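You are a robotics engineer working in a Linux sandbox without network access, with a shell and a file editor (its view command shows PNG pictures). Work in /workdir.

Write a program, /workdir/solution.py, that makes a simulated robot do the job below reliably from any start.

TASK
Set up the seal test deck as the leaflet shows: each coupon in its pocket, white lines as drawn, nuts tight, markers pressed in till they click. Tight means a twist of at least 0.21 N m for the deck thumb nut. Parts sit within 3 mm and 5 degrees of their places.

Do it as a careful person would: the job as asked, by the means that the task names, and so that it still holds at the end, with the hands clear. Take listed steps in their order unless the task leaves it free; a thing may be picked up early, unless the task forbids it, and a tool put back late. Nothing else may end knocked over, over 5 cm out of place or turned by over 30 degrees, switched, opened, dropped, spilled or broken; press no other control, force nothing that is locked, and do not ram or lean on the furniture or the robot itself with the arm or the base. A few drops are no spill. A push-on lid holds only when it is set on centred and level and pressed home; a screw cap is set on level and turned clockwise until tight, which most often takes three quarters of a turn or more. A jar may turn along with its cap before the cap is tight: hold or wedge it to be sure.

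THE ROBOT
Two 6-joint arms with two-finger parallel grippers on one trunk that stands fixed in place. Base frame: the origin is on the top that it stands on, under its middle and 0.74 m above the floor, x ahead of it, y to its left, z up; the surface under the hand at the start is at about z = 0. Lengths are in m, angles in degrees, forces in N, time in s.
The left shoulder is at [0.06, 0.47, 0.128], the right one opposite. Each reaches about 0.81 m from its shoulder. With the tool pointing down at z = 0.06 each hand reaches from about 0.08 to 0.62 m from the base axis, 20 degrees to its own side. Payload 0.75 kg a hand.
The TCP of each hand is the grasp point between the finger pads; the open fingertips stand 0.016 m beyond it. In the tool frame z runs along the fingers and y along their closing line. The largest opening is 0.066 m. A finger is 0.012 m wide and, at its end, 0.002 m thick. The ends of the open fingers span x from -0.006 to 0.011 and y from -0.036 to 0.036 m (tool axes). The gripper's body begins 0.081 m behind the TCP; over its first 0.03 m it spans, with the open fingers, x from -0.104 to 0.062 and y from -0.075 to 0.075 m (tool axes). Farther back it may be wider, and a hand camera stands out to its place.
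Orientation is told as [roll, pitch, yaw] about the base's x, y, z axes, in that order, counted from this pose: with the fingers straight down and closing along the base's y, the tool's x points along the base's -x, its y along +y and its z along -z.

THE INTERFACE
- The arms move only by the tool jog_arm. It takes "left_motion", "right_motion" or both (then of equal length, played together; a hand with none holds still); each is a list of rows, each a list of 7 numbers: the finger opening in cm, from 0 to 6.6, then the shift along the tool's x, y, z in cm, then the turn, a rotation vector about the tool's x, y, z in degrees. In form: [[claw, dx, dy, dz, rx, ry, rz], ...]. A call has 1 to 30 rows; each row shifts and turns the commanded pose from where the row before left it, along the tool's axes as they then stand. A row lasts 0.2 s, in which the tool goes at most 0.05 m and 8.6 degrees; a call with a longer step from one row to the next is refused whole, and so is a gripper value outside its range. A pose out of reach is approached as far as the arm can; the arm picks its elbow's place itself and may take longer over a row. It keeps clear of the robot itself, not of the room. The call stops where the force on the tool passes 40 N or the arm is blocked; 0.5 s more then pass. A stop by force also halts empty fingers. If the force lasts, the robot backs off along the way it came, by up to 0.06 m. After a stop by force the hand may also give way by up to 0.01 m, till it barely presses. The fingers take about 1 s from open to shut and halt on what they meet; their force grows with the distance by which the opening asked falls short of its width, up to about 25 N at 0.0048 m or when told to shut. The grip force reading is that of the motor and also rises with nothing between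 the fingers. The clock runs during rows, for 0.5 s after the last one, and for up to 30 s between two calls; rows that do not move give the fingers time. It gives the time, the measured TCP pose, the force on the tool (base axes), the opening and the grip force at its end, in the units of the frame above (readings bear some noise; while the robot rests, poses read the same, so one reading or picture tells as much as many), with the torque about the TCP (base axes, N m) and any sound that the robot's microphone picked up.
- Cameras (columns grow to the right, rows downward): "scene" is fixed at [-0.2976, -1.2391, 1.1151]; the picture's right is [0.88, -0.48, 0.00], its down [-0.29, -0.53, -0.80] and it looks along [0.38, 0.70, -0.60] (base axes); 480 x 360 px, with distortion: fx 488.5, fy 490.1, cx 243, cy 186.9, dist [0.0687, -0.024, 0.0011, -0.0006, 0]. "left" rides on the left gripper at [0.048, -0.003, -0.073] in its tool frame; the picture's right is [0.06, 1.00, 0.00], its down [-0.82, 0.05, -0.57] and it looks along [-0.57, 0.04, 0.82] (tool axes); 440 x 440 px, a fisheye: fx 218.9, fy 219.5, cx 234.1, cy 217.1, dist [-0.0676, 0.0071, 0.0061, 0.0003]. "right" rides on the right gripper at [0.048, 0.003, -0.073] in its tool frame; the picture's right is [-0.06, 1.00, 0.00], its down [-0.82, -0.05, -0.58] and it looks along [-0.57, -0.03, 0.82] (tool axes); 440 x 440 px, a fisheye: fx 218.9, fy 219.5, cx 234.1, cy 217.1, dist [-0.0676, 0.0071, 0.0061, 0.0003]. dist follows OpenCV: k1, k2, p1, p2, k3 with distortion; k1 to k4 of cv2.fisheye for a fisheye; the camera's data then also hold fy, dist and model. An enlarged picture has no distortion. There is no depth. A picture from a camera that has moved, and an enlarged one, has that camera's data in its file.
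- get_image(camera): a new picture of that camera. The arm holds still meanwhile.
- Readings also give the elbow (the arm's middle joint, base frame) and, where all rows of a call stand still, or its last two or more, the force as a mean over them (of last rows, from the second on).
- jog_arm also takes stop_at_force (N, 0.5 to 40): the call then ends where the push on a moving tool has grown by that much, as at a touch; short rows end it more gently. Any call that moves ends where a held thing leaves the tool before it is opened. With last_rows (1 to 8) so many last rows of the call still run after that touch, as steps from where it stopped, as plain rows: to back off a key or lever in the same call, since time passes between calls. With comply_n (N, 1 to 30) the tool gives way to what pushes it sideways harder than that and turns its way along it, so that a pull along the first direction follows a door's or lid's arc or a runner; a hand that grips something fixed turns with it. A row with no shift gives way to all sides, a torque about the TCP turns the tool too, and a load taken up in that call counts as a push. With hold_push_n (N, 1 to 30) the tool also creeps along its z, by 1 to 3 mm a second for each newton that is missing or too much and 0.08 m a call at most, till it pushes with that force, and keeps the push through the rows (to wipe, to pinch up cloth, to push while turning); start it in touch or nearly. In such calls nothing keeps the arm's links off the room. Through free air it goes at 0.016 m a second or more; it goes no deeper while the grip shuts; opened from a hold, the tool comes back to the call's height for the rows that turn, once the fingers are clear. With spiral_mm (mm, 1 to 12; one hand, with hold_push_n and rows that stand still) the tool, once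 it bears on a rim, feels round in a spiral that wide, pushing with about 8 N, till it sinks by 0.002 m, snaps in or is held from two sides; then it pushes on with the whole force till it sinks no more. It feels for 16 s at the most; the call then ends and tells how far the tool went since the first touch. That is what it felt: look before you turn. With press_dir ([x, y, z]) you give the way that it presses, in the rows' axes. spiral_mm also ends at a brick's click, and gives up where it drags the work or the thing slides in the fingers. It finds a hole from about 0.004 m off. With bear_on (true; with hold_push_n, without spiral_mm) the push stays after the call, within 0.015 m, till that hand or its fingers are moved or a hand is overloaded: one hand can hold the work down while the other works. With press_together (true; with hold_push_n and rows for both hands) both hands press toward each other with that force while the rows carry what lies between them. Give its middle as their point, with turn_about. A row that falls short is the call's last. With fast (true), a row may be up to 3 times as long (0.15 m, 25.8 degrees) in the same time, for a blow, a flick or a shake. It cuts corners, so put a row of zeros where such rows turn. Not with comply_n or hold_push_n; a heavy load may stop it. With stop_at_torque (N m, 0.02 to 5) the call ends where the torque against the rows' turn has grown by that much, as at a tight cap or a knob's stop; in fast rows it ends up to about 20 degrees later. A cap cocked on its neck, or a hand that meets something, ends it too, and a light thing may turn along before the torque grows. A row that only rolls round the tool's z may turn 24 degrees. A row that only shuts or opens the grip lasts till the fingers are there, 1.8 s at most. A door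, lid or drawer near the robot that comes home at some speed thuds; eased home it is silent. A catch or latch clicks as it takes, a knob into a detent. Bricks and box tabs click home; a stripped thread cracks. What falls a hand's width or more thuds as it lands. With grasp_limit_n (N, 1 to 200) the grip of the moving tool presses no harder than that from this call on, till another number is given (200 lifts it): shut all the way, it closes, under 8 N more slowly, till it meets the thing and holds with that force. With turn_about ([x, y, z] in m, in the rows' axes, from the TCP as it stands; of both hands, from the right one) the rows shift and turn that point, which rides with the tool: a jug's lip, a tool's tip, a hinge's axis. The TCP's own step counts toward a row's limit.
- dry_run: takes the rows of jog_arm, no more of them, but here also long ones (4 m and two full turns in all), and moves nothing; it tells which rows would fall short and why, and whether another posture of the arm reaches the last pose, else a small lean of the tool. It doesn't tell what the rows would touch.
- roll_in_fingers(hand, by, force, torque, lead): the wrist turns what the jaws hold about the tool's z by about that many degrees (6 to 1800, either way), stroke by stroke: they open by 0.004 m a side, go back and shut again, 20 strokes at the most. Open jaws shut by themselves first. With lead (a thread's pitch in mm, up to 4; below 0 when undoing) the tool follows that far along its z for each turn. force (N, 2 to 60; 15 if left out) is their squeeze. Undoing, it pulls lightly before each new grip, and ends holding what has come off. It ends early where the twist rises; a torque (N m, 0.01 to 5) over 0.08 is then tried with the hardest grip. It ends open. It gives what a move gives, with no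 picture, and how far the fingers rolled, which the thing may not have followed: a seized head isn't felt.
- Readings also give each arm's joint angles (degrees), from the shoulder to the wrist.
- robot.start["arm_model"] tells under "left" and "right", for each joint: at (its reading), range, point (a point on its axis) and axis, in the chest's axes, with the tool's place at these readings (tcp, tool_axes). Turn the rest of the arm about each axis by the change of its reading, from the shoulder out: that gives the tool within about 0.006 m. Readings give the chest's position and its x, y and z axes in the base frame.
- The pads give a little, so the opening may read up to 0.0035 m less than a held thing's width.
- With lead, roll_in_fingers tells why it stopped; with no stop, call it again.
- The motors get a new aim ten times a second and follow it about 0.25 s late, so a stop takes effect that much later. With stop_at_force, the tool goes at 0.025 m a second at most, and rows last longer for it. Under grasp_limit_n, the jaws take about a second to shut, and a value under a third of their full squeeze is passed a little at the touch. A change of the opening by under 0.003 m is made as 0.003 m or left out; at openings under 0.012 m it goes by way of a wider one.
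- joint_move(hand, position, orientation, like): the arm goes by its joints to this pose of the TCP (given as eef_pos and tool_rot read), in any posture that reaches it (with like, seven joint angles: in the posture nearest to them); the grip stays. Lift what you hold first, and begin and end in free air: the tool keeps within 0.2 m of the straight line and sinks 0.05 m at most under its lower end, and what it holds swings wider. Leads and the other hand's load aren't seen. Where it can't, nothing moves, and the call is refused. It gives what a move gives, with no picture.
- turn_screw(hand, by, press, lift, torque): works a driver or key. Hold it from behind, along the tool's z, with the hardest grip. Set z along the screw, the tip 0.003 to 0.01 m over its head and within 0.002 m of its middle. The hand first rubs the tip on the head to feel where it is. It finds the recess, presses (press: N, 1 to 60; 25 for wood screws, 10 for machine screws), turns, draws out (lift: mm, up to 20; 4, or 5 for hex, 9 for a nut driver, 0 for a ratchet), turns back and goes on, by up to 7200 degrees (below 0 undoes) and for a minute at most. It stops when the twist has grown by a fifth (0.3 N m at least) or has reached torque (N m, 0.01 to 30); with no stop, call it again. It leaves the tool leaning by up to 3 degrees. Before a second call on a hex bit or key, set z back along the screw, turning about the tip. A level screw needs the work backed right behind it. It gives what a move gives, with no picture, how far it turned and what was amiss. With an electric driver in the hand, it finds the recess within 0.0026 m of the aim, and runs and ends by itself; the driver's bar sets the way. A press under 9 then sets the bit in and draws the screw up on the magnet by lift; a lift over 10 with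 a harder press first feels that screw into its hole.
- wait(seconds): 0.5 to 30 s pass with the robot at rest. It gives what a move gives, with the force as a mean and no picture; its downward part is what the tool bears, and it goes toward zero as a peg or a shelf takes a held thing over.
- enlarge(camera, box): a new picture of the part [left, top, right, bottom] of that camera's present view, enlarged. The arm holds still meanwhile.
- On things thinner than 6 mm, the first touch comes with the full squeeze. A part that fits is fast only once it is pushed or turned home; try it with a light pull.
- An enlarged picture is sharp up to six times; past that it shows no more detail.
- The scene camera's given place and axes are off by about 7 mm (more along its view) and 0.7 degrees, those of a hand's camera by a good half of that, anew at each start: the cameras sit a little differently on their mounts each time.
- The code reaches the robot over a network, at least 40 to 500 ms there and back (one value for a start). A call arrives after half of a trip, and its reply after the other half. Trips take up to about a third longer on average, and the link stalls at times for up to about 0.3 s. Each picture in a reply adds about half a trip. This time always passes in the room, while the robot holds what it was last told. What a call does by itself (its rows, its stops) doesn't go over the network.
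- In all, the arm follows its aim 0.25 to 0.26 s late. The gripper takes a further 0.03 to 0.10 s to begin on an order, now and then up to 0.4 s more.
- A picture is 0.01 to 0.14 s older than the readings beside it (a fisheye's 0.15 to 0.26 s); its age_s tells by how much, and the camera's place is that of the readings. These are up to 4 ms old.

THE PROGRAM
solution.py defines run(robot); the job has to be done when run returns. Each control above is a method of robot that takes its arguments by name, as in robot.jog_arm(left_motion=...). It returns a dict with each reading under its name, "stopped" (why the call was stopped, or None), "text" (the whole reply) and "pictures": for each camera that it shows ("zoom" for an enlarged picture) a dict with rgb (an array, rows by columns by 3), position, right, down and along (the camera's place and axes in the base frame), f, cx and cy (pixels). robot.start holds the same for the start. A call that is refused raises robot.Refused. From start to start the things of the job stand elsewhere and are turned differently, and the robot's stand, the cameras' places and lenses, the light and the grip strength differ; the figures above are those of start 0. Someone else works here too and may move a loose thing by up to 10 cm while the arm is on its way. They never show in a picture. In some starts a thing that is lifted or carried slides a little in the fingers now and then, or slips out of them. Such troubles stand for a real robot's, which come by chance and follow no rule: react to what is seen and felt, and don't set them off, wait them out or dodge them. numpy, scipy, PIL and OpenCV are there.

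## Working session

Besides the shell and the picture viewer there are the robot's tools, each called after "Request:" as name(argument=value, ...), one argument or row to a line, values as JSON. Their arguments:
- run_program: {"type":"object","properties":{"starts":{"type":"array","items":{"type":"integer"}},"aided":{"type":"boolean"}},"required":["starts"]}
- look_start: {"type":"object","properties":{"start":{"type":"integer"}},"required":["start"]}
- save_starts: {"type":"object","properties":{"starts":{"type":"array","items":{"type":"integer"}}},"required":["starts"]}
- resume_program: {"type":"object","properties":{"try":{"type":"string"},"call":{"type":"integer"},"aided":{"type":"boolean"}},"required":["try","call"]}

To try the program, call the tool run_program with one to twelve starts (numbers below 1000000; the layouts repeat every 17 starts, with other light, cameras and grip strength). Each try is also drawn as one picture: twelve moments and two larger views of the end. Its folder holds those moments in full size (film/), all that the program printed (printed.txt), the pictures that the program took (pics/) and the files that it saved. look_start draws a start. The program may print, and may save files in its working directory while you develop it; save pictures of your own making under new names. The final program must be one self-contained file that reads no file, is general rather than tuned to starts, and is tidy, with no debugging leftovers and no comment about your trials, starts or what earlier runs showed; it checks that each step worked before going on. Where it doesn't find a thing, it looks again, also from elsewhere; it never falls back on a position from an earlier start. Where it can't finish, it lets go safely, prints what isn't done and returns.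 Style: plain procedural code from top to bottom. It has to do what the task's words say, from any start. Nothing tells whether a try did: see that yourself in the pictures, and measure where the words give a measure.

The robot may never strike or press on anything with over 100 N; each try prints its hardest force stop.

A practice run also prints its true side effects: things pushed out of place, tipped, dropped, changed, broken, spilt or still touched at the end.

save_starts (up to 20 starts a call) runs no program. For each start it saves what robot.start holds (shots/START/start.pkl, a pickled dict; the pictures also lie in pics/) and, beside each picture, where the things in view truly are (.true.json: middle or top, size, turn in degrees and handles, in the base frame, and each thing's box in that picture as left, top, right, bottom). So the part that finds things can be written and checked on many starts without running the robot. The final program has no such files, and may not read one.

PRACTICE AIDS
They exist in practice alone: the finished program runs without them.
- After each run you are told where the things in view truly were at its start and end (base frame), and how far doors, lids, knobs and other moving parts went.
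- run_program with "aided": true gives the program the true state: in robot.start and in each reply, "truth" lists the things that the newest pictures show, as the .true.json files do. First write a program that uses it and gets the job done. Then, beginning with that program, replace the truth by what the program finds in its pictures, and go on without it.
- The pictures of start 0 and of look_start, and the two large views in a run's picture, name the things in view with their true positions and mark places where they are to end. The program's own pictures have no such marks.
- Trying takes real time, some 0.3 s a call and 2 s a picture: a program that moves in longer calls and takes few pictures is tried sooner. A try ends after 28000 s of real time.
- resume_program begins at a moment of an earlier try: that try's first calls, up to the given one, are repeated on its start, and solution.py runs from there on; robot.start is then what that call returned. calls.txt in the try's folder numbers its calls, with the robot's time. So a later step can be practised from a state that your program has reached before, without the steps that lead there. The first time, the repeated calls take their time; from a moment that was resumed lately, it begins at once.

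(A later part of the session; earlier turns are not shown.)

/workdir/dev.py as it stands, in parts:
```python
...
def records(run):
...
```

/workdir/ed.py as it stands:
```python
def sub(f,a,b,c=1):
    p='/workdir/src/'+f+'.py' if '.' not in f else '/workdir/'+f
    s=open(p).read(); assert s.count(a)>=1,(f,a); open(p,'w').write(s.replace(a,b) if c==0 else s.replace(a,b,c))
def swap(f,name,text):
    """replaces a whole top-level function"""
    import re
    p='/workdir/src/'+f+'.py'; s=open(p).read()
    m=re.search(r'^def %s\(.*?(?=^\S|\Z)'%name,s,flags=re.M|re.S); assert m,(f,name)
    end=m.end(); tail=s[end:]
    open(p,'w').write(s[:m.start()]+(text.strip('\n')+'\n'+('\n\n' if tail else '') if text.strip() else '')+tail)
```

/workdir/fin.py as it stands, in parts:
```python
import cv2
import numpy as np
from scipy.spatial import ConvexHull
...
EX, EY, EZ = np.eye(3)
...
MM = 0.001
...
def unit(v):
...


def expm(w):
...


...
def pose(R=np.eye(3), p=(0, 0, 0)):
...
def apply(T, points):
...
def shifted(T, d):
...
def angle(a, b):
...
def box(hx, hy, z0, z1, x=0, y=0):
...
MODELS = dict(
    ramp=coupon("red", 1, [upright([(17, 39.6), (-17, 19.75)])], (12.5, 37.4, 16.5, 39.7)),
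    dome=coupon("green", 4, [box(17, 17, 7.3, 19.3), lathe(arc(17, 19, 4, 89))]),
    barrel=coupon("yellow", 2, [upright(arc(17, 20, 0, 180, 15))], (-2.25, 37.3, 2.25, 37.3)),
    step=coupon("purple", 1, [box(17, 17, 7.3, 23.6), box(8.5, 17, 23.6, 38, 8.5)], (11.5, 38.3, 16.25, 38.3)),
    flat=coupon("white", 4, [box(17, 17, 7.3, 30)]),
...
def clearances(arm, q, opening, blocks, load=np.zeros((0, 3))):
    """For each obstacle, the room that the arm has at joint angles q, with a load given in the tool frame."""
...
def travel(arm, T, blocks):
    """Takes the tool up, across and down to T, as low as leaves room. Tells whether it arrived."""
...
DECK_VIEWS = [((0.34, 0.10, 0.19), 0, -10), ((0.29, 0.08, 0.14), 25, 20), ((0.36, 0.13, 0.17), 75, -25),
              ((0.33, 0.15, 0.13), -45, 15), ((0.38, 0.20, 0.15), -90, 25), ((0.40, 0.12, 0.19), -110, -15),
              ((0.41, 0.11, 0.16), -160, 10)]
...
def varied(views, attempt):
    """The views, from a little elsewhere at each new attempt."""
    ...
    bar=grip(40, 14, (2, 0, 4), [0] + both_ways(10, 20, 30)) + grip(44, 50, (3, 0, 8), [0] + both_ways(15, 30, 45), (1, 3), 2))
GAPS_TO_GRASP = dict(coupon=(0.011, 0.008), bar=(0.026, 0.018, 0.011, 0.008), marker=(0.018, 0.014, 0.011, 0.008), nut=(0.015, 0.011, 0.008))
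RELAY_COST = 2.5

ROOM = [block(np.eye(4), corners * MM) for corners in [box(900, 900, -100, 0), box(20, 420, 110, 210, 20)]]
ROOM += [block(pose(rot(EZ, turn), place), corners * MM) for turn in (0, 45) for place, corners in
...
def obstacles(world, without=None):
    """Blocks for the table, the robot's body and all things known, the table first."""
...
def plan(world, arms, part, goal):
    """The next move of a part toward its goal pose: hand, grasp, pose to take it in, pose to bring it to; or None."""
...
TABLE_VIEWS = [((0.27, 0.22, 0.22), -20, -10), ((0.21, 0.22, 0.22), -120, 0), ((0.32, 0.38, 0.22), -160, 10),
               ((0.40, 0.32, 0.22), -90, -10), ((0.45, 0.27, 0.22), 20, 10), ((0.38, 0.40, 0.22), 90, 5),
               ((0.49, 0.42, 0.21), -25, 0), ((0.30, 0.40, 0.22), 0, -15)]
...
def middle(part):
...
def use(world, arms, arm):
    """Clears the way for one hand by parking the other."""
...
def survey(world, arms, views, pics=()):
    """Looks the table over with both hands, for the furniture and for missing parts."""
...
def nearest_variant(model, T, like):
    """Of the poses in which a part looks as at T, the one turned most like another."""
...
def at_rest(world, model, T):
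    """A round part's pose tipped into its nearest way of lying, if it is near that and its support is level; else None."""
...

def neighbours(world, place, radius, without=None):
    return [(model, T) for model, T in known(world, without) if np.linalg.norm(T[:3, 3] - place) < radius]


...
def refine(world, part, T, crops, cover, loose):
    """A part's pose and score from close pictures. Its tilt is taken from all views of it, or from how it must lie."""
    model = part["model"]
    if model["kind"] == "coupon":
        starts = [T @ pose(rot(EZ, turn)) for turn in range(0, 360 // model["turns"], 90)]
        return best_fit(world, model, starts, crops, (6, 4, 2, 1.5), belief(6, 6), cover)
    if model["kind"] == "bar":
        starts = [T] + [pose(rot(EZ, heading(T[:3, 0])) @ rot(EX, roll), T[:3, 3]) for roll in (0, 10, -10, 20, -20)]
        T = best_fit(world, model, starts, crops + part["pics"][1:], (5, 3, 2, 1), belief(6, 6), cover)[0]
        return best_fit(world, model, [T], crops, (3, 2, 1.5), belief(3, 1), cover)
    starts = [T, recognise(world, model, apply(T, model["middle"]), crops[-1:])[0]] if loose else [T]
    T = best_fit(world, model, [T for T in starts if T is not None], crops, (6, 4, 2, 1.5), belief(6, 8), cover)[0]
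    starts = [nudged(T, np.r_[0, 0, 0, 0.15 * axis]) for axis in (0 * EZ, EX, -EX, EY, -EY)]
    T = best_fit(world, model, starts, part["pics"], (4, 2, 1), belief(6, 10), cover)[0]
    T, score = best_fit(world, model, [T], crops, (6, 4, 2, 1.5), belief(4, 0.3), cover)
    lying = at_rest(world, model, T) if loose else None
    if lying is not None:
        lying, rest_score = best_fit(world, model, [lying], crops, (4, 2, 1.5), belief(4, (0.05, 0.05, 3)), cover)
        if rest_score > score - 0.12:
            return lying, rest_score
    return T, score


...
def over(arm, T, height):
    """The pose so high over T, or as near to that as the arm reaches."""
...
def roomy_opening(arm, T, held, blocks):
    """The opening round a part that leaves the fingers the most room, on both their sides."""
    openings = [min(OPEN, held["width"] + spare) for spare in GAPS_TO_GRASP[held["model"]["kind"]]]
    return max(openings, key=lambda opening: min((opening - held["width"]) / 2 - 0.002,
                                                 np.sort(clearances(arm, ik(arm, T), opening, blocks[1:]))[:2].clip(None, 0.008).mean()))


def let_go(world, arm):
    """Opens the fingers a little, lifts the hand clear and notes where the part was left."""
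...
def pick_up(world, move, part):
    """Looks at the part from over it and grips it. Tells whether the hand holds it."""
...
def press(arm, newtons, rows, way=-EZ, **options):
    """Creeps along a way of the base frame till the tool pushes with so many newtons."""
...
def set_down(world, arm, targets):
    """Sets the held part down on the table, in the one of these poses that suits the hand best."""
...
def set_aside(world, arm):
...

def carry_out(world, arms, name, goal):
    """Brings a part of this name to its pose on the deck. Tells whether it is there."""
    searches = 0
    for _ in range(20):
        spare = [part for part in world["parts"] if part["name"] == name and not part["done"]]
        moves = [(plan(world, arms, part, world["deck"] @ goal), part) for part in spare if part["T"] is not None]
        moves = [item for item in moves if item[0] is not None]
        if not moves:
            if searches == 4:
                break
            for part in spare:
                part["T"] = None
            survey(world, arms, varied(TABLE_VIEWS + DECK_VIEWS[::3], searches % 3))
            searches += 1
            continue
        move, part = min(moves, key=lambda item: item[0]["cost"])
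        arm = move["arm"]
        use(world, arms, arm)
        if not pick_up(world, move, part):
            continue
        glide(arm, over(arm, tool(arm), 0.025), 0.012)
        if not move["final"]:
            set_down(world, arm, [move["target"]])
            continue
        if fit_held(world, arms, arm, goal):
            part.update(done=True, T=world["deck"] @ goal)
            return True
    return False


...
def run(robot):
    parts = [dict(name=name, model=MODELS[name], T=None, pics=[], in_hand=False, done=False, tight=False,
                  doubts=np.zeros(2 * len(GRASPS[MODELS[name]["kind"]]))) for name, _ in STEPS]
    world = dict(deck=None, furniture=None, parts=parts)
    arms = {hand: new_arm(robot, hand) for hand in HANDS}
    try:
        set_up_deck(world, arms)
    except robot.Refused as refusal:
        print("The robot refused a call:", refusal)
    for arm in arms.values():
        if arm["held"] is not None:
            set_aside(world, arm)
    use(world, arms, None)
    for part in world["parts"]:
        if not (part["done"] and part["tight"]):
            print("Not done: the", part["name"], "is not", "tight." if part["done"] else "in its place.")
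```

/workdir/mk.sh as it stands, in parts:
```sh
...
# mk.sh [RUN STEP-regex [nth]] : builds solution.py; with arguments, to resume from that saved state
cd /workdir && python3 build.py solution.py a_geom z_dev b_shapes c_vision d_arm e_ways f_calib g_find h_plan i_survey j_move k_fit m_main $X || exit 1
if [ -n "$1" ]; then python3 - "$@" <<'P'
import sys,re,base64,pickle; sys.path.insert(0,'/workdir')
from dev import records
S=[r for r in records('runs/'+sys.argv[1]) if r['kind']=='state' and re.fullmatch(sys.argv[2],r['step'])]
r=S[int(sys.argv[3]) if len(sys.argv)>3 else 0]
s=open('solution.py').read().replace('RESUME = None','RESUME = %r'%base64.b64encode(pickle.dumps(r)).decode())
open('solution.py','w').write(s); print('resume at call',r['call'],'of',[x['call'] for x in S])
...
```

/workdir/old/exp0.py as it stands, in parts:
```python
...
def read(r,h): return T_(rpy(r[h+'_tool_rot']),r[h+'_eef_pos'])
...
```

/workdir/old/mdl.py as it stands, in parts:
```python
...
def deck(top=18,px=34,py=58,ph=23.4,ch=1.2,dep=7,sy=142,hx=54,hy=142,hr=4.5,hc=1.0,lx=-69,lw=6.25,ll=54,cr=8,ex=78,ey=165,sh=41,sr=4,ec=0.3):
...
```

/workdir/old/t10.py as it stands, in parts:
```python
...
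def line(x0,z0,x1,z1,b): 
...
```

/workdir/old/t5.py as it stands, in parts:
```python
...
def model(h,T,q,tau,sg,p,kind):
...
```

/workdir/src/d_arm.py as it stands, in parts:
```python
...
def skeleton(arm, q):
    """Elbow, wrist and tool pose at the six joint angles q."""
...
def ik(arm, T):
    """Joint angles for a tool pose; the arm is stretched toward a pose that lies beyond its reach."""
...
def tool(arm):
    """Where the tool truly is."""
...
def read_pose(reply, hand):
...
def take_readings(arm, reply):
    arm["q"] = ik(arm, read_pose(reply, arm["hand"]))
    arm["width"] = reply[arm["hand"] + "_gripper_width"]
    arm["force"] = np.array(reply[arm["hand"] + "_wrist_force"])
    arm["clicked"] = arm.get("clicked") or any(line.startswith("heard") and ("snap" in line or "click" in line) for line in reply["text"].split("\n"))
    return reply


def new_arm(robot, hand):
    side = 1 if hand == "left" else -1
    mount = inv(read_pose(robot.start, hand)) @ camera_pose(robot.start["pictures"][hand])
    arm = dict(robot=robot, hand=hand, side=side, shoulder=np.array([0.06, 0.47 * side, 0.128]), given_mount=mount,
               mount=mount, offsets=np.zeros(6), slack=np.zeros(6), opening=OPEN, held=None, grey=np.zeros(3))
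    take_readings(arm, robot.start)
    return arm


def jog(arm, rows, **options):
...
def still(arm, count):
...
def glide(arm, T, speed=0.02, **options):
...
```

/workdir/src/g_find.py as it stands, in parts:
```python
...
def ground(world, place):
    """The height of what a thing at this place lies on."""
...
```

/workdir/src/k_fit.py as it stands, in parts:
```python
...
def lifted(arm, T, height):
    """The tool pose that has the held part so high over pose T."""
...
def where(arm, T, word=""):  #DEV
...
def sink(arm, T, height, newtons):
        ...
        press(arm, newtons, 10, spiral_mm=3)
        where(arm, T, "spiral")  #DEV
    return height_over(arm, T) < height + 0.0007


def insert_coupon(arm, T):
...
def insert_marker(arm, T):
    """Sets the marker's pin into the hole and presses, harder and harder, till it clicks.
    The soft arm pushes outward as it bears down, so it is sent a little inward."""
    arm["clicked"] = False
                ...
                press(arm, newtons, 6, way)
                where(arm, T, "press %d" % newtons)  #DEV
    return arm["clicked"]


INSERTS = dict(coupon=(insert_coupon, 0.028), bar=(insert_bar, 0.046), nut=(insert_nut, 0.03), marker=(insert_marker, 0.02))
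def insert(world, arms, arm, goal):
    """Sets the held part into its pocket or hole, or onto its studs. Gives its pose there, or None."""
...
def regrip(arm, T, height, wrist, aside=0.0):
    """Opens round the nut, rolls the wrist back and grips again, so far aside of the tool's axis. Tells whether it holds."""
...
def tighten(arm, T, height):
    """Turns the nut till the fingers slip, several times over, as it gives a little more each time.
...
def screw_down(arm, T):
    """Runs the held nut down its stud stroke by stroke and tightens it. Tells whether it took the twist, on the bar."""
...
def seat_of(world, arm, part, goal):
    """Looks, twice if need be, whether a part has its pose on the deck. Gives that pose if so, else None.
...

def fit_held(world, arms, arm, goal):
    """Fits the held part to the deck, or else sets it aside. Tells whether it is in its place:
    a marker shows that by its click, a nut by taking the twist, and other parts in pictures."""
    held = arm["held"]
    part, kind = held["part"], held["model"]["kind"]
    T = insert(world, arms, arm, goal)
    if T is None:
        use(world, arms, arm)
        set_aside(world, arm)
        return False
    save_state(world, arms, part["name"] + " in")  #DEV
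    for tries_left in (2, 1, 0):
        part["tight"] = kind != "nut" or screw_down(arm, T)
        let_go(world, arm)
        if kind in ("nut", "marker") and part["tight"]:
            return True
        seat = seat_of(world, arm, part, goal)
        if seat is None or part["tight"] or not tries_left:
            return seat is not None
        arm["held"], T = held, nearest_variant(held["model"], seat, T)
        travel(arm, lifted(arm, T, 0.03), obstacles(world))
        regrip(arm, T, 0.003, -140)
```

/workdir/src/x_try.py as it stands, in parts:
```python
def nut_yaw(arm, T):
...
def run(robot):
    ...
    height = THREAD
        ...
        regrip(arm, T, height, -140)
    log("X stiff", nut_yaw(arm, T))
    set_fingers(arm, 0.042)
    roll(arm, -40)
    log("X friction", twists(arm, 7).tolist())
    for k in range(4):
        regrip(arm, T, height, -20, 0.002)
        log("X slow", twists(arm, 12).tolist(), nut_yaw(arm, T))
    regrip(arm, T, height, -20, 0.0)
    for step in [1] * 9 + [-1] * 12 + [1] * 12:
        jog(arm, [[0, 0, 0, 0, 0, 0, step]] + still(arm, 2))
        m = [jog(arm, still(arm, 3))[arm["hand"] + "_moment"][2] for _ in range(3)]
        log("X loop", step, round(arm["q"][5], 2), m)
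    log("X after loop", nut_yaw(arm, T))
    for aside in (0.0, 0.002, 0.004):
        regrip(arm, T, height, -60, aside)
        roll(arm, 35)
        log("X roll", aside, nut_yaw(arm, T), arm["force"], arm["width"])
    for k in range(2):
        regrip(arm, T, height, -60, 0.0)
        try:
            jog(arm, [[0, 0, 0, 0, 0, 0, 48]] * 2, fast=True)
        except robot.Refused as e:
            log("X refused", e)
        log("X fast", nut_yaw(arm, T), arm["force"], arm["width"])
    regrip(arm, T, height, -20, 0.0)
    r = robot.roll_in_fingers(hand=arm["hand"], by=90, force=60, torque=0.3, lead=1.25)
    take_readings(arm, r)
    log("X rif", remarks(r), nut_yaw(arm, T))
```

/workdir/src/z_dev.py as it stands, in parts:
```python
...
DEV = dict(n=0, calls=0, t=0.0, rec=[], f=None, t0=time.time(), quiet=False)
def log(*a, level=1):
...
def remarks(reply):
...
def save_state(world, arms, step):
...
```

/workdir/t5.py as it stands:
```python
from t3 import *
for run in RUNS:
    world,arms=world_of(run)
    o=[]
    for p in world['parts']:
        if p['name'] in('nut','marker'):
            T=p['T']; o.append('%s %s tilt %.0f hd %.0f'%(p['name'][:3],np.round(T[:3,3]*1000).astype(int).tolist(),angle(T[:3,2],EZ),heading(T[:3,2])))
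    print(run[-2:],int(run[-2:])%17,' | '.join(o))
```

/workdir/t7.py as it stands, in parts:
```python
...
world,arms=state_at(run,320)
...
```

```bash
cd /workdir && W=200 ./lg 023_start47 478 606 | grep -v "find\|deck 0"; echo; W=300 ./lg 023_start43 466 474; W=200 ./lg 023_start42 70 80 | grep -v find
```

```text
[479 766s p98] twist 0.026 [0.43, 0.36, 0.3, 0.22, 0.26, 0.33, 0.41, 0.32, 0.34, 0.3, 0.27, 0.28] 0.0277
[482 770s p98] === nut left relay 3.0 lean 9 grasp 3
[486 775s p100] inspect nut 0.94 ([10.9, -4.7, 12.0], 'turned 66.2 tilt 69.6')
[486 775s p100] === nut left relay 8.6 lean 20 grasp 15
[490 784s p102] inspect nut 0.94 ([0.2, -0.1, -0.7], 'turned 0.1 tilt 69.6')
[496 793s p102] at grasp [ 0.6 -0.3 -0.4] [-1.9 0.5 -0.1] 0.0432
[497 794s p102] shut 0.0277
[499 798s p102] > jog_arm ['stopped in row 6 (left hand): the held thing left the tool; the commanded pose is now the measured one']
[499 798s p102] stop left stopped in row 6 (left hand): the held thing left the tool; the commanded pose is now the measured one ['stopped in row 6 (left hand): the held thing left the tool; the comma
[499 798s p102] LOST nut [0.23 0.417 0.177] 0.0
[548 896s p124] === nut left relay 11.4 lean 38 grasp 20
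[552 908s p126] inspect nut 0.85 ([0.0, -3.8, 1.6], 'turned 9.4 tilt 180.0')
[556 914s p126] at grasp [-0.2 -0.8 0.2] [ 1. -1.5 -1.6] 0.0312
[557 916s p126] shut 0.0158
[561 923s p128] hold 0.6 [-1.5 0.2 -1.6] [ 0. -0.6 -0. ] w 0.0158 [(0.29), (0.17), (0.6), (0.17), (0.51), (0.15), (0.6)]
[567 932s p128] set down [-2.3 -1.7 2.7] [ 0.7 -0.6 0.4]
[570 936s p128] === nut right relay 6.1 lean 42 grasp 32
[572 948s p128] no way
[572 948s p128] === nut right relay 7.3 lean 42 grasp 33
[573 948s p128] no way
[573 948s p128] === nut right relay 8.2 lean 15 grasp 36
[578 969s p130] inspect nut 1.0 ([2.3, 1.5, -0.8], 'turned 0.7 tilt 90.1')
[580 973s p130] at grasp [0.2 1. 0.3] [0.1 0.2 0.8] 0.0432
[581 974s p130] shut 0.0277
[587 991s p132] hold 0.8 [ 0.2 -0. 0.7] [-0. -0.4 0.1] w 0.0277 [(0.76), (0.75), (0.75), (0.51), (0.33), (0.75), (0.72)]
[592 998s p132] set down [1.2 2.3 3.4] [-0.1 -0.1 0.5]
[595 1003s p132] === nut right relay 4.6 lean 43 grasp 32
[599 1012s p134] inspect nut 0.87 ([-0.7, -0.6, 5.3], 'turned 4.7 tilt 95.2')
[602 1017s p134] at grasp [ 0.2 -0.3 -0.3] [0.5 0.5 1.4] 0.0432
[603 1018s p134] shut 0.0274
[604 1020s p134] > jog_arm ['stopped in row 6 (right hand): the held thing left the tool; the commanded pose is now the measured one']
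[604 1020s p134] stop right stopped in row 6 (right hand): the held thing left the tool; the commanded pose is now the measured one ['stopped in row 6 (right hand): the held thing left the tool; the c
[604 1020s p134] LOST nut [ 0.203 -0.072 0.044] 0.0

[469 796s p104] inspect nut 0.9 ([2.0, -0.9, 3.9], 'turned 3.4 tilt 69.6')
[471 800s p104] > jog_arm ["left hand out of reach, approached as far as the arm can: row 4 (row 4: the arm would meet the robot's body; short by 0.005 m and 0.0 degrees)"]
[471 800s p104] stop left None ["left hand out of reach, approached as far as the arm can: row 4 (row 4: the arm would meet the robot's body; short by 0.005 m and 0.0 degrees)"]
[471 800s p104] at grasp [-1.3 0. 7. ] [-0.8 -0.1 0.4] 0.0432
[471 800s p104] shut 0.0428
[474 805s p104] === nut left relay 10.7 lean 20 grasp 14
[70 145s p34] === ramp left final 2.9 lean 10 grasp 2
[74 170s p36] inspect ramp 1.14 ([1.3, -1.3, 1.6], 'turned 1.0 tilt 0.1')
[76 174s p36] at grasp [0.3 0.1 0.9] [ 1.2 -0.1 0.8] 0.045
[77 176s p36] shut 0.0328
[78 178s p36] line up ramp 2.4
[79 182s p36] > jog_arm ['heard: thud', 'stopped in row 14 (left hand): the held thing left the tool; the commanded pose is now the measured one']
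[79 182s p36] stop left stopped in row 14 (left hand): the held thing left the tool; the commanded pose is now the measured one ['heard: thud', 'stopped in row 14 (left hand): the held thing left the 
[79 182s p36] LOST ramp [0.535 0.269 0.249] 0.0
```

```bash
cd /workdir && cat > t8.py <<'P'
from dev import *
from m_main import *
import collections
H=collections.defaultdict(list)
for run in sorted(glob.glob('runs/021*')+glob.glob('runs/023*')):
    R=records(run); world=None
    for k,x in enumerate(R):
        if x['kind']=='state': world=x['world']; arms=x['arms']; step=x['step']
        if x['kind']=='seen' and x['name'] in MODELS and x['ids'] and world is not None and ' ' not in step and x['score']>0.6:
            m=MODELS[x['name']]; c=apply(x['T'],m['hull']); g=max(ground(world,p) for p in c[::5])
            if np.ptp([ground(world,p) for p in c[::5]])<1e-4 and g<0.015: H[m['kind']].append(round((c[:,2].min()-g)/MM,1))
        if x['kind']=='call' and x['name']=='dry_run' and "robot's body" in x['reply']['text']:
            h=[k for k in x['args'] if k.endswith('motion')][0][:-7]; arm=arms[h]
            prev=[y for y in R[:k] if y['kind']=='call' and y['name']=='jog_arm'][-1]['reply']; T=read_pose(prev,h)
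            for row in x['args'][h+'_motion']: T=T@pose(expm(np.radians(row[4:])),np.array(row[1:4])/100)
            q=ik(arm,T); cl=clearances(arm,q,0.04,ROOM)[1:]; e,w,_=skeleton(arm,q)
            print(run[-2:],x['call'],h,'tcp',np.round(T[:3,3],3),'wrist',np.round(w,3),'elbow',np.round(e,3),'q',np.round(q),'block',cl.argmin()+1,round(cl.min(),3))
for k,v in H.items(): print(k,len(v),'mean %.1f sd %.1f'%(np.mean(v),np.std(v)),np.percentile(v,[0,10,50,90,100]))
P
python3 t8.py; python3 - <<'P'
from dev import *
print([x['reply']['text'] for x in records('runs/023_start47') if x['kind']=='call' and x['call']==834][0][-900:])
P
```

```text
44 835 left tcp [0.212 0.269 0.019] wrist [0.098 0.24  0.18 ] elbow [0.07  0.408 0.427] q [ -81.    1.  145.   50.   51. -135.] block 1 0.009
44 836 left tcp [0.207 0.268 0.016] wrist [0.11  0.243 0.188] elbow [0.072 0.418 0.429] q [-77.  -1. 145.  43.  47.  53.] block 1 0.012
44 837 left tcp [0.207 0.268 0.015] wrist [0.093 0.238 0.176] elbow [0.07  0.403 0.426] q [-82.   2. 145.  49.  50.  44.] block 1 0.004
44 838 left tcp [0.201 0.267 0.016] wrist [0.104 0.241 0.189] elbow [0.07  0.418 0.429] q [-79.  -1. 144.  43.  48.  52.] block 1 0.007
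44 839 left tcp [0.206 0.267 0.02 ] wrist [0.091 0.238 0.181] elbow [0.068 0.407 0.427] q [ -82.    1.  145.   49.   51. -135.] block 1 0.003
44 840 left tcp [0.206 0.268 0.02 ] wrist [0.109 0.243 0.192] elbow [0.071 0.421 0.43 ] q [ -78.   -2.  144.   43.   48. -126.] block 1 0.021
44 841 left tcp [0.2   0.266 0.016] wrist [0.086 0.237 0.177] elbow [0.068 0.402 0.426] q [-84.   2. 145.  49.  51.  43.] block 1 -0.002
44 842 left tcp [0.212 0.266 0.019] wrist [0.09  0.198 0.162] elbow [0.072 0.36  0.413] q [ -84.   10.  137.   46.   63. -126.] block 1 0.003
47 572 right tcp [ 0.181 -0.156  0.02 ] wrist [ 0.099 -0.258  0.171] elbow [ 0.071 -0.411  0.428] q [  80.    0.  149. -108.   19.  -41.] block 1 0.006
47 573 right tcp [ 0.183 -0.153  0.024] wrist [ 0.101 -0.255  0.174] elbow [ 0.071 -0.412  0.428] q [  79.   -0.  148. -106.   19.  136.] block 1 0.009
coupon 71 mean 1.1 sd 1.5 [-1.6 -0.7  1.   2.3  8. ]
nut 33 mean 1.3 sd 1.5 [-0.7   0.12  0.8   2.38  6.3 ]
marker 22 mean 1.4 sd 1.4 [-2.   -0.17  1.6   2.89  3.8 ]
bar 1 mean -0.2 sd 0.0 [-0.2 -0.2 -0.2 -0.2 -0.2]
t: 1418.6
left_eef_pos: [0.4548, 0.1423, 0.0671]
left_tool_rot: [-6.2, -59.7, -97.4]
left_wrist_force: [-1.6, 4.6, 13.6]
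left_mean force: [-0.52, 3.65, 10.5]
left_moment: [0.11, 0.12, -0.08]
left_gripper_width: 0.0126
left_gripper_force: 33.3
left_joint angles: [20.1, 35.0, 0.0, 90.0, 67.1, 69.1, -115.7]
left_elbow: [0.2679, 0.394, 0.3392]
right_eef_pos: [0.3085, 0.0456, 0.1111]
right_tool_rot: [0.6, -15.4, 23.7]
right_wrist_force: [-2.3, -3.6, -0.4]
right_mean force: [-1.37, -3.67, -0.45]
right_moment: [-0.02, 0.02, 0.04]
right_gripper_width: 0.0655
right_gripper_force: 0.0
right_joint angles: [67.8, 38.3, 0.0, 56.1, -10.6, 74.3, 45.9]
right_elbow: [0.148, -0.2548, 0.3269]
left joints allow a turn about the tool's z of: [50.0, -290.0]
chest position: [-0.0001, 0.0001, 0.1279]
chest axes: [[1.0, 0.0, 0.0002], [0.0, 1.0, 0.0001], [-0.0002, -0.0001, 1.0]]
```

```bash
cd /workdir && W=170 ./lg 023_start44 0 9999 twist | sed 's/, / /g' | tail -8; python3 - <<'P'
from ed import *
s=open('src/x_try.py').read()
i=s.index('    log("X stiff"')
s=s[:i]+'''    log("X stiff", nut_yaw(arm, T))
    log("X tighten", tighten(arm, T, height), nut_yaw(arm, T))
    for limit in (0.2, 0.23, 0.26, 0.3, 0.34):
        regrip(arm, T, height, -20, 0.002)
        r = jog(arm, [[0, 0, 0, 0, 0, 0, 2]] * 18, stop_at_torque=limit)
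        if r["stopped"]: arm["slack"] = np.zeros(6)
        log("X limit", limit, r["stopped"], r["right_moment"], nut_yaw(arm, T))
    log("X tighten", tighten(arm, T, height), nut_yaw(arm, T))
    for torque in (0.24, 0.3):
        regrip(arm, T, height, -20, 0.0)
        r = robot.roll_in_fingers(hand=arm["hand"], by=45, force=60, torque=torque, lead=1.25)
        take_readings(arm, r); arm["slack"] = np.zeros(6)
        log("X rif", torque, remarks(r), nut_yaw(arm, T))
    for k in range(3):
        regrip(arm, T, height, 20, 0.002)
        o = []
        for _ in range(12):
            r = jog(arm, [[0, 0, 0, 0, 0, 0, -3]] + still(arm, 2))
            o.append((r["right_moment"][2], [t["yaw"] for t in r["truth"] if "nut" in t["name"] and t["centre"][1] < 0.05]))
        log("X undo", o)
    for k in range(3):
        regrip(arm, T, height, -20, 0.002)
        o = []
        for _ in range(12):
            r = jog(arm, [[0, 0, 0, 0, 0, 0, 3]] + still(arm, 2))
            o.append((r["right_moment"][2], [t["yaw"] for t in r["truth"] if "nut" in t["name"] and t["centre"][1] < 0.05]))
        log("X redo", o)
'''
open('src/x_try.py','w').write(s)
P
X=x_try ./mk.sh 023_start44 "nut in" 1
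```

```text
[680 1393s p126] twist 0.018 [0.1 0.09 0.15 0.24 0.23 0.23 0.16 0.19 0.12 0.19 0.27 0.3] 0.0278
[695 1415s p126] twist 0.018 [0.18 0.08 0.15 0.21 0.29 0.22 0.21 0.2 0.16 0.13 0.25 0.32] 0.0278
[710 1437s p126] twist 0.018 [0.19 0.13 0.16 0.16 0.26 0.27 0.19 0.22 0.15 0.09 0.22 0.33] 0.0278
[725 1460s p126] twist 0.018 [0.2 0.15 0.09 0.14 0.24 0.34 0.25 0.22 0.18 0.18 0.19 0.24] 0.0278
[741 1484s p126] twist 0.018 [0.17 0.13 0.1 0.13 0.14 0.33 0.28 0.21 0.17 0.18 0.1 0.28] 0.0278
[761 1512s p126] twist 0.018 [0.21 0.13 0.1 0.15 0.2 0.29 0.27 0.22 0.18 0.13 0.23 0.22] 0.0278
[777 1536s p126] twist 0.018 [0.17 0.17 0.09 0.17 0.16 0.27 0.29 0.24 0.22 0.18 0.16 0.23] 0.0278
[792 1558s p126] twist 0.018 [0.18 0.12 0.13 0.07 0.16 0.25 0.27 0.29 0.21 0.12 0.12 0.26] 0.0278
resume at call 614 of [440, 614]
```

Request:
resume_program(
  try="023_start44",
  call=614,
  aided=true,
)

```text
start 44: the program ran to its end; ended at 2016 s after 457 calls; force stops 0; side effects: deck nut0 is still touched; picture: runs/024_start44/film.png
truly, at the start (base frame, m): deck plate middle [0.39, 0.088, 0.021], turned -90.0 degrees; ramp coupon middle [0.243, 0.366, 0.028], turned 177.0 degrees; dome coupon middle [0.38, -0.234, 0.026], turned -90.0 degrees; barrel coupon middle [0.36, 0.389, 0.027], turned -90.0 degrees; step coupon middle [0.373, -0.148, 0.027], turned -45.0 degrees; groove coupon middle [0.207, -0.203, 0.018], turned -32.0 degrees; flat coupon middle [0.26, 0.256, 0.019], turned -9.0 degrees; ridge coupon middle [0.457, -0.14, 0.027], turned -115.0 degrees; cone coupon middle [0.479, 0.385, 0.027], turned -11.0 degrees; clamp bar middle [0.266, -0.36, 0.031], turned -180.0 degrees; deck thumb nut middle [0.402, 0.534, 0.014], turned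 -177.0 degrees; tracking marker middle [0.358, 0.464, 0.016], turned -131.0 degrees; deck thumb nut middle [0.587, 0.457, 0.014], turned 154.0 degrees; tracking marker middle [0.208, 0.266, 0.008], turned 91.0 degrees; coupon board middle [0.37, 0.399, 0.011], turned -90.0 degrees; clamp board middle [0.37, -0.224, 0.008], turned -90.0 degrees
truly, at the end (base frame, m): deck plate middle [0.39, 0.088, 0.021], turned -90.0 degrees; ramp coupon middle [0.425, 0.175, 0.032], turned -90.0 degrees; dome coupon middle [0.424, 0.117, 0.03], turned 0.0 degrees; barrel coupon middle [0.424, 0.058, 0.031], turned 90.0 degrees; step coupon middle [0.424, 0.001, 0.031], turned 0.0 degrees; groove coupon middle [0.357, 0.176, 0.03], turned -90.0 degrees; flat coupon middle [0.357, 0.117, 0.027], turned -90.0 degrees; ridge coupon middle [0.356, 0.059, 0.031], turned 0.0 degrees; cone coupon middle [0.356, 0.001, 0.031], turned 180.0 degrees; clamp bar middle [0.39, 0.087, 0.047], turned 90.0 degrees; deck thumb nut middle [0.39, -0.054, 0.043], turned -157.0 degrees; tracking marker middle [0.358, 0.464, 0.016], turned -131.0 degrees; deck thumb nut middle [0.39, 0.23, 0.043], turned -175.0 degrees; tracking marker middle [0.208, 0.266, 0.008], turned 91.0 degrees; clamp board middle [0.37, -0.224, 0.008], turned -90.0 degrees; yellow hose plug middle [0.282, 0.592, 0.015], turned -178.0 degrees
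```

```bash
cd /workdir && W=420 ./lg 024_start44 0 99999 "X " | sed 's/, / /g; s/\.0\]/]/g'; python3 t6.py 024_start44 660 800 right | tr ' ' '\n' | awk -F/ '{if($2!=l){printf "%s ",$0}; l=$2}'
```

```text
[662 1364s p1] X stiff ([-140] [-90])
[796 1562s p1] X tighten 0.27266666666666667 ([-157] [-90])
[802 1574s p1] X limit 0.2 stopped in row 9 (right hand): the torque grew by the amount asked; the commanded pose is now the measured one [0.03 -0.05 -0.14] ([-157] [-90])
[809 1586s p1] X limit 0.23 stopped in row 10 (right hand): the torque grew by the amount asked; the commanded pose is now the measured one [0.12 0.06 -0.03] ([-157] [-90])
[817 1603s p1] X limit 0.26 None [-0.13 -0.01 0.26] ([-158] [-90])
[824 1619s p1] X limit 0.3 None [0.05 -0.07 0.24] ([-158] [-90])
[829 1631s p1] X limit 0.34 None [0.01 -0.05 0.24] ([-158] [-90])
[962 1829s p1] X tighten 0.26199999999999996 ([-162] [-90])
[969 1860s p1] X rif 0.24 ['fingers rolled: 25.0' 'strokes: 2' 'stopped: the twist at the wrist rose to the torque asked for'] ([-162] [-90])
[975 1874s p1] X rif 0.3 ['fingers rolled: 45.0' 'strokes: 1'] ([-162] [-90])
[991 1898s p1] X undo [(-0.21 [-162]) (-0.28 [-162]) (-0.24 [-161]) (-0.21 [-161]) (-0.19 [-161]) (-0.18 [-161]) (-0.15 [-161]) (-0.23 [-161]) (-0.25 [-160]) (-0.31 [-160]) (-0.21 [-160]) (-0.2 [-160])]
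[1006 1920s p1] X undo [(-0.17 [-160]) (-0.22 [-159]) (-0.25 [-159]) (-0.23 [-159]) (-0.2 [-159]) (-0.16 [-159]) (-0.13 [-159]) (-0.16 [-158]) (-0.26 [-158]) (-0.31 [-158]) (-0.24 [-158]) (-0.21 [-157])]
[1022 1944s p1] X undo [(-0.14 [-157]) (-0.16 [-157]) (-0.23 [-157]) (-0.31 [-157]) (-0.24 [-156]) (-0.24 [-156]) (-0.17 [-156]) (-0.14 [-156]) (-0.16 [-156]) (-0.25 [-155]) (-0.28 [-155]) (-0.31 [-155])]
[1040 1970s p1] X redo [(0.21 [-155]) (0.12 [-155]) (0.12 [-155]) (0.18 [-155]) (0.26 [-155]) (0.3 [-155]) (0.23 [-155]) (0.23 [-155]) (0.15 [-155]) (0.12 [-155]) (0.23 [-155]) (0.24 [-155])]
[1055 1992s p1] X redo [(0.11 [-156]) (0.09 [-156]) (0.09 [-156]) (0.19 [-156]) (0.27 [-156]) (0.27 [-156]) (0.26 [-156]) (0.22 [-156]) (0.16 [-156]) (0.16 [-156]) (0.2 [-156]) (0.3 [-156])]
[1071 2016s p1] X redo [(0.2 [-156]) (0.14 [-156]) (0.13 [-156]) (0.14 [-156]) (0.22 [-156]) (0.28 [-157]) (0.24 [-157]) (0.26 [-157]) (0.13 [-157]) (0.14 [-157]) (0.17 [-157]) (0.29 [-157])]
-139:-0.04/-98 -93:-0.14/-140 -17:0.19/-142 -14:0.16/-145 -11:0.20/-147 -8:0.23/-148 10:0.31/-149 16:0.19/-150 -3:0.18/-151 15:0.25/-152 9:0.18/-153 -2:0.20/-154 -2:0.25/-155 3:0.22/-156 -3:0.33/-157 
```

```bash
cd /workdir && python3 - <<'P'
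from ed import *
sub('d_arm','''    arm["clicked"] = arm.get("clicked") or any(line.startswith("heard") and ("snap" in line or "click" in line) for line in reply["text"].split("\\n"))
''','''    for sound in re.findall("snap|click|pop", " ".join(re.findall("^heard.*", reply["text"], re.M))):
        arm["clicked"] = sound != "pop"
''')
sub('a_geom','import cv2\n','import re\n\nimport cv2\n')
sub('d_arm','held=None, grey=np.zeros(3))','held=None, clicked=False, grey=np.zeros(3))')
sub('h_plan','box(20, 420, 110, 210, 20)','box(31, 420, 110, 210, 31)')
sub('h_plan','marker=(0.018, 0.014, 0.011, 0.008)','marker=(0.026, 0.022, 0.018, 0.014, 0.011, 0.008)')
sub('j_move','[:2].clip(None, 0.008).mean()','[:2].clip(None, 0.011).mean()')
sub('k_fit','''                where(arm, T, "press %d" % newtons)  #DEV
    return arm["clicked"]''','''                where(arm, T, "press %d" % newtons)  #DEV
        press(arm, 3, 8, way)
        where(arm, T, "eased")  #DEV
    return arm["clicked"]''')
sub('k_fit','''    """Sets the marker's pin into the hole and presses, harder and harder, till it clicks.
''','''    """Sets the marker's pin into the hole, presses harder and harder till it clicks, and eases off.
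''')
sub('k_fit','''        where(arm, T, "spiral")  #DEV
''','''        where(arm, T, "spiral")  #DEV
        press(arm, 3, 4)
        where(arm, T, "eased")  #DEV
''')
swap('k_fit','fit_held','''def fit_held(world, arms, arm, goal):
    """Fits the held part to the deck, or else sets it aside. Tells whether it is in its place:
    a marker shows that by its click, a nut by taking the twist, and other parts in pictures."""
    held = arm["held"]
    part, kind = held["part"], held["model"]["kind"]
    T = insert(world, arms, arm, goal)
    if T is None:
        use(world, arms, arm)
        set_aside(world, arm)
        return False
    save_state(world, arms, part["name"] + " in")  #DEV
    if kind != "nut":
        let_go(world, arm)
        return arm["clicked"] if kind == "marker" else seat_of(world, arm, part, goal) is not None
    for tries_left in (2, 1, 0):
        part["tight"] = screw_down(arm, T)
        let_go(world, arm)
        seat = T if part["tight"] else seat_of(world, arm, part, goal)
        if seat is None or part["tight"] or not tries_left:
            return seat is not None
        arm["held"], T = held, nearest_variant(held["model"], seat, T)
        travel(arm, lifted(arm, T, 0.03), obstacles(world))
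        regrip(arm, T, 0.003, -140)
''')
sub('m_main','tight=False','tight=name != "nut"')
sub('i_survey','''    lying = at_rest(world, model, T) if loose else None
''','''    if loose:
        T = grounded(world, model, T, crops[0]["T"][:3, 3])
    lying = at_rest(world, model, T) if loose else None
''')
sub('i_survey','''            return lying, rest_score
''','''            return grounded(world, model, lying, crops[0]["T"][:3, 3]), rest_score
''')
sub('i_survey','def neighbours(','''def grounded(world, model, T, eye):
    """The pose of a part that seems to hover, moved away from the eye toward its support: pictures tell distance least well."""
    hover = min(p[2] - ground(world, p) for p in apply(T, model["hull"][::3])) - 0.0015
    return shifted(T, unit(T[:3, 3] - eye) * np.clip(hover, 0, 0.005))


def neighbours(''')
swap('m_main','carry_out','''def next_move(world, arms, spare, goal):
    """The best move of any of the spare parts and that part, or None twice. A part that lies at the goal has to go first."""
    spare = [part for part in spare if part["T"] is not None]
    spare = [part for part in spare if np.linalg.norm(middle(part) - goal[:3, 3]) < 0.06] or spare
    moves = [(plan(world, arms, part, goal), part) for part in spare]
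    return min((item for item in moves if item[0] is not None), key=lambda item: item[0]["cost"], default=(None, None))


def carry_out(world, arms, name, goal):
    """Brings a part of this name to its pose on the deck. Tells whether it is there."""
    spare = [part for part in world["parts"] if part["name"] == name and not part["done"]]
    part, searches = None, 0
    for _ in range(30):
        save_state(world, arms, name)  #DEV
        lost = part is not None and part["T"] is None
        move, part = (None, None) if lost else next_move(world, arms, spare, world["deck"] @ goal)
        if move is None:
            if searches == 6:
                break
            for other in [] if lost else spare:
                other["T"] = None
            survey(world, arms, varied(TABLE_VIEWS + DECK_VIEWS[::3], searches % 3))
            searches += 1
            continue
        arm = move["arm"]
        log("=== ", name, arm["hand"], "final" if move["final"] else "relay", round(move["cost"], 1), "lean", round(angle((move["T"] @ move["grasp"]["in_part"])[:3, 2], -EZ)), "grasp", move["index"])  #DEV
        use(world, arms, arm)
        if not pick_up(world, move, part):
            continue
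        glide(arm, over(arm, tool(arm), 0.025), 0.012)
        if not move["final"]:
            set_down(world, arm, [move["target"]])
            continue
        save_state(world, arms, name + " held")  #DEV
        if fit_held(world, arms, arm, goal):
            part.update(done=True, T=world["deck"] @ goal)
            return True
    return False
''')
P
./mk.sh; export OMP_NUM_THREADS=1 OPENBLAS_NUM_THREADS=1; (timeout 560 python3 t3.py 2>&1 | sed 's/ramp.*ridg/ridg/; s/cone.*bar/bar/' | cut -c1-230); W=150 ./lg 023_start42 246 268 | grep -v "deck 0"; W=150 ./lg 023_start42 318 350 | grep -v "deck 0";  W=150 ./lg 023_start42 630 670 | grep -v "deck 0"; W=150 ./lg 023_start44 358 392 | grep -v "deck 0"
```

```text
18 ridg:R10 bar:R25 nut:L0 nut:L0R0 mark:L34(4.0/5.5) mark:L31(3.2/8.2) 14s
17 ridg:R0 bar:R1 nut:L1 nut:L55(1.5/11.8)R42R0 mark:L33(4.1/5.9) mark:L14(1.3/9.3)R42 26s
19 ridg:R0 bar:R1 nut:L1 nut:L10R0 mark:L32(3.6/6.7) mark:L13(4.8/12.8)R42 16s
20 ridg:R10 bar:R1 nut:L3 nut:L11R0 mark:L32(3.1/4.9) mark:L14(1.3/10.0)R36 10s
21 ridg:R0 bar:R9 nut:L1 nut:L1R0 mark:L33 mark:L14(1.5/9.5)R36 10s
22 ridg:R0 bar:R10 nut:L0 nut:L23R0 mark:L27 mark:L11(2.7/10.6)R42 10s
23 ridg:R0 bar:R1 nut:L3 nut:L11R0 mark:L38(2.8/4.7) mark:L12(1.8/10.0)R36 17s
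24 ridg:R0 bar:R19 nut:L6 nut:L4R0 mark:L12(1.5/10.1)L42 mark:L15(3.3/11.3)R36 16s
25 ridg:R0 bar:R10 nut:L1 nut:L24R0 mark:L36 mark:L5(0.9/8.8)R30 10s
27 ridg:R20 bar:R23(1.4/5.6) nut:L1 nut:L1R0 mark:L30(4.3/6.7) mark:L33(2.6/5.9) 20s
26 ridg:NONE bar:R1 nut:L0 nut:L5(1.7/10.2)L42R0 mark:L54(7.6/9.1) mark:L13(2.5/10.5)R36 26s
29 ridg:R0 bar:R9 nut:L0 nut:L2R0 mark:L44(3.2/4.4) mark:L1(0.8/9.1)R30 13s
28 ridg:R0 bar:R1 nut:L8 nut:L10R0 mark:L39(7.6/9.1) mark:L12(2.2/10.2)R36 15s
31 ridg:R0 bar:R1 nut:L9 nut:L4R0 mark:L38(3.4/4.8) mark:L13(1.2/9.2)R36 13s
32 ridg:R0 bar:R9 nut:L1 nut:L11R0 mark:L39(3.7/5.1) mark:L12(1.2/9.2)R42 10s
30 ridg:R8 bar:R11 nut:L0 nut:L6(1.0/9.3)L42R0 mark:L33(3.6/5.4) mark:L12(2.2/10.2)R42 25s
33 ridg:R0 bar:R9 nut:L2 nut:L1R0 mark:L37(3.1/4.5) mark:L16(1.4/9.6)R30 10s
[246 514s p88] inspect flat 0.82 ([-0.2, 0.3, 8.4], 'turned 3.0 tilt 1.6')
[246 514s p88] seated? flat [-0.5 1.7 8.2] along -8.4 across 0.4 turn 1.7
[246 514s p88] === groove right final 2.2 lean 14 grasp 102
[251 522s p90] inspect groove 1.03 ([-0.8, 2.8, -0.5], 'turned 1.5 tilt 8.1')
[253 527s p90] at grasp [-0. -0. -0.9] [0.3 0.5 1.7] 0.045
[254 528s p90] shut 0.0394
[257 533s p90] === groove right final 2.2 lean 14 grasp 80
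[261 535s p92] inspect groove 1.04 ([0.7, 1.9, 0.5], 'turned 0.7 tilt 8.2')
[264 540s p92] at grasp [0.7 0.4 0.4] [-0.2 -0.4 1.2] 0.045
[265 542s p92] shut 0.0331
[266 544s p92] line up groove 1.6
[318 628s p104] line up cone 2.8
[322 637s p106] hold 0.73 [-0.7 0.2 3.2] [0.1 1.1 0. ] w 0.0328 [(0.69), (0.69), (0.69), (0.69), (0.28), (0.69), (0.69)]
[324 641s p106] at over [-0.1 0.1 12.1] [-0.1 0.4 -0.1] [-2.8 5.4 -0.8] 0.0328
[325 643s p106] at down [ 0.5 -4.9 6. ] [-1.1 -0.2 -0.1] [-0.3 0.4 6.5] 0.0328
[326 660s p106] > jog_arm ['the left tool went since the first touch: [-0.0002, -0.0004, -0.0021]']
[326 660s p106] at spiral [-0.9 -4.9 4. ] [-1.1 1.2 -1.8] [-12.7 10.2 8.7] 0.033
[327 662s p106] line up cone 1.4
[330 663s p108] hold 0.74 [ 1.6 -0.2 -0.6] [ 1. 5.1 -1. ] w 0.033 [(0.7), (0.7), (0.7), (0.46), (0.7), (0.7), (0.7)]
[330 663s p108] line up cone 2.5
[333 666s p110] hold 0.74 [-0.3 0. 0.3] [ 0.2 0. -0.2] w 0.033 [(0.7), (0.7), (0.7), (0.49), (0.7), (0.7), (0.7)]
[339 675s p110] at over [-0.8 0.4 12.1] [ 0.3 0.2 -0.2] [ 0.5 2.9 -1.3] 0.033
[340 677s p110] at down [ 1.2 -3.2 6.9] [-1.2 -0.4 0.2] [ 3.4 -5. 3.4] 0.033
[341 695s p110] > jog_arm ['the left tool went since the first touch: [-0.0019, 0.0006, -0.0044]']
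[341 695s p110] at spiral [-0. -6.4 2.3] [-4.2 -1.6 3.6] [2. 0.8 8.1] 0.0328
[346 700s p112] inspect cone 1.03 ([-0.2, -0.1, 1.3], 'turned 8.5 tilt 11.3')
[346 700s p112] seated? cone [-0.3 -3.9 3.4] along -3.6 across 3.7 turn 11.4
[349 703s p114] inspect cone 1.01 ([-0.7, 0.1, 1.2], 'turned 8.5 tilt 11.3')
[349 703s p114] seated? cone [-0.3 -3.8 3.3] along -3.7 across 3.5 turn 11.3
[349 703s p114] === cone right final 1.1 lean 11 grasp 76
[630 1135s p141] twist 0.034 [0.34, 0.3, 0.31, 0.21, 0.16, 0.13, 0.18, 0.24, 0.33, 0.34, 0.25, 0.24] 0.0277
[633 1140s p141] === nut left relay 3.2 lean 18 grasp 3
[637 1145s p143] inspect nut 1.1 ([2.9, 1.8, -0.9], 'turned 6.1 tilt 0.0')
[639 1150s p143] at grasp [ 0.5 0. -0.5] [ 0.4 -1. 0.4] 0.0432
[640 1151s p143] shut 0.0275
[644 1158s p145] hold 0.72 [-1.9 0.1 -0.6] [0.2 0.7 0.1] w 0.0275 [(0.62), (0.43), (0.72), (0.32), (0.72), (0.63), (0.72)]
[647 1164s p145] set down [ 0. -0.3 -1. ] [0. 1.6 9.2]
[650 1169s p145] === nut right final 0.0 lean 0 grasp 24
[655 1181s p147] inspect nut 0.97 ([-0.8, 4.0, 7.6], 'turned 15.7 tilt 15.7')
[655 1181s p147] === nut right final 0.1 lean 16 grasp 24
[660 1192s p149] inspect nut 1.1 ([2.5, -3.7, -4.6], 'turned 15.7 tilt 0.0')
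[660 1192s p149] === nut right final 0.0 lean 0 grasp 24
[664 1196s p151] inspect nut 1.09 ([0.5, 0.1, 0.4], 'turned 0.0 tilt 0.0')
[667 1202s p151] at grasp [-0.4 -0.7 -0.1] [0.7 0.6 1.6] 0.0432
[668 1203s p151] shut 0.028
[669 1205s p151] line up nut -0.3
[364 778s p98] inspect bar 0.89 ([0.1, -1.1, -1.3], 'turned 1.4 tilt 23.0')
[366 785s p98] at grasp [-0.2 -0.3 -0.8] [0.8 0.2 1.7] 0.066
[367 787s p98] shut 0.0497
[368 789s p98] line up bar inf
[374 797s p102] hold 0.78 [-0.9 -0. 0.1] [ 0.1 1.7 -0. ] w 0.0497 [(0.74), (0.54), (0.74), (0.26), (0.74), (0.5), (0.5)]
[376 803s p102] set down [-0.2 0.9 0.3] [ 1.2 0.6 -1.1]
[379 809s p102] === bar right final 2.3 lean 30 grasp 34
[385 814s p106] inspect bar 0.88 ([0.2, -0.7, -0.4], 'turned 0.3 tilt 0.0')
[390 824s p106] at grasp [ 0.1 -0.4 -1. ] [-0.2 1. 0. ] 0.04
[391 826s p106] shut 0.0138
[392 828s p106] line up bar 1.5
```

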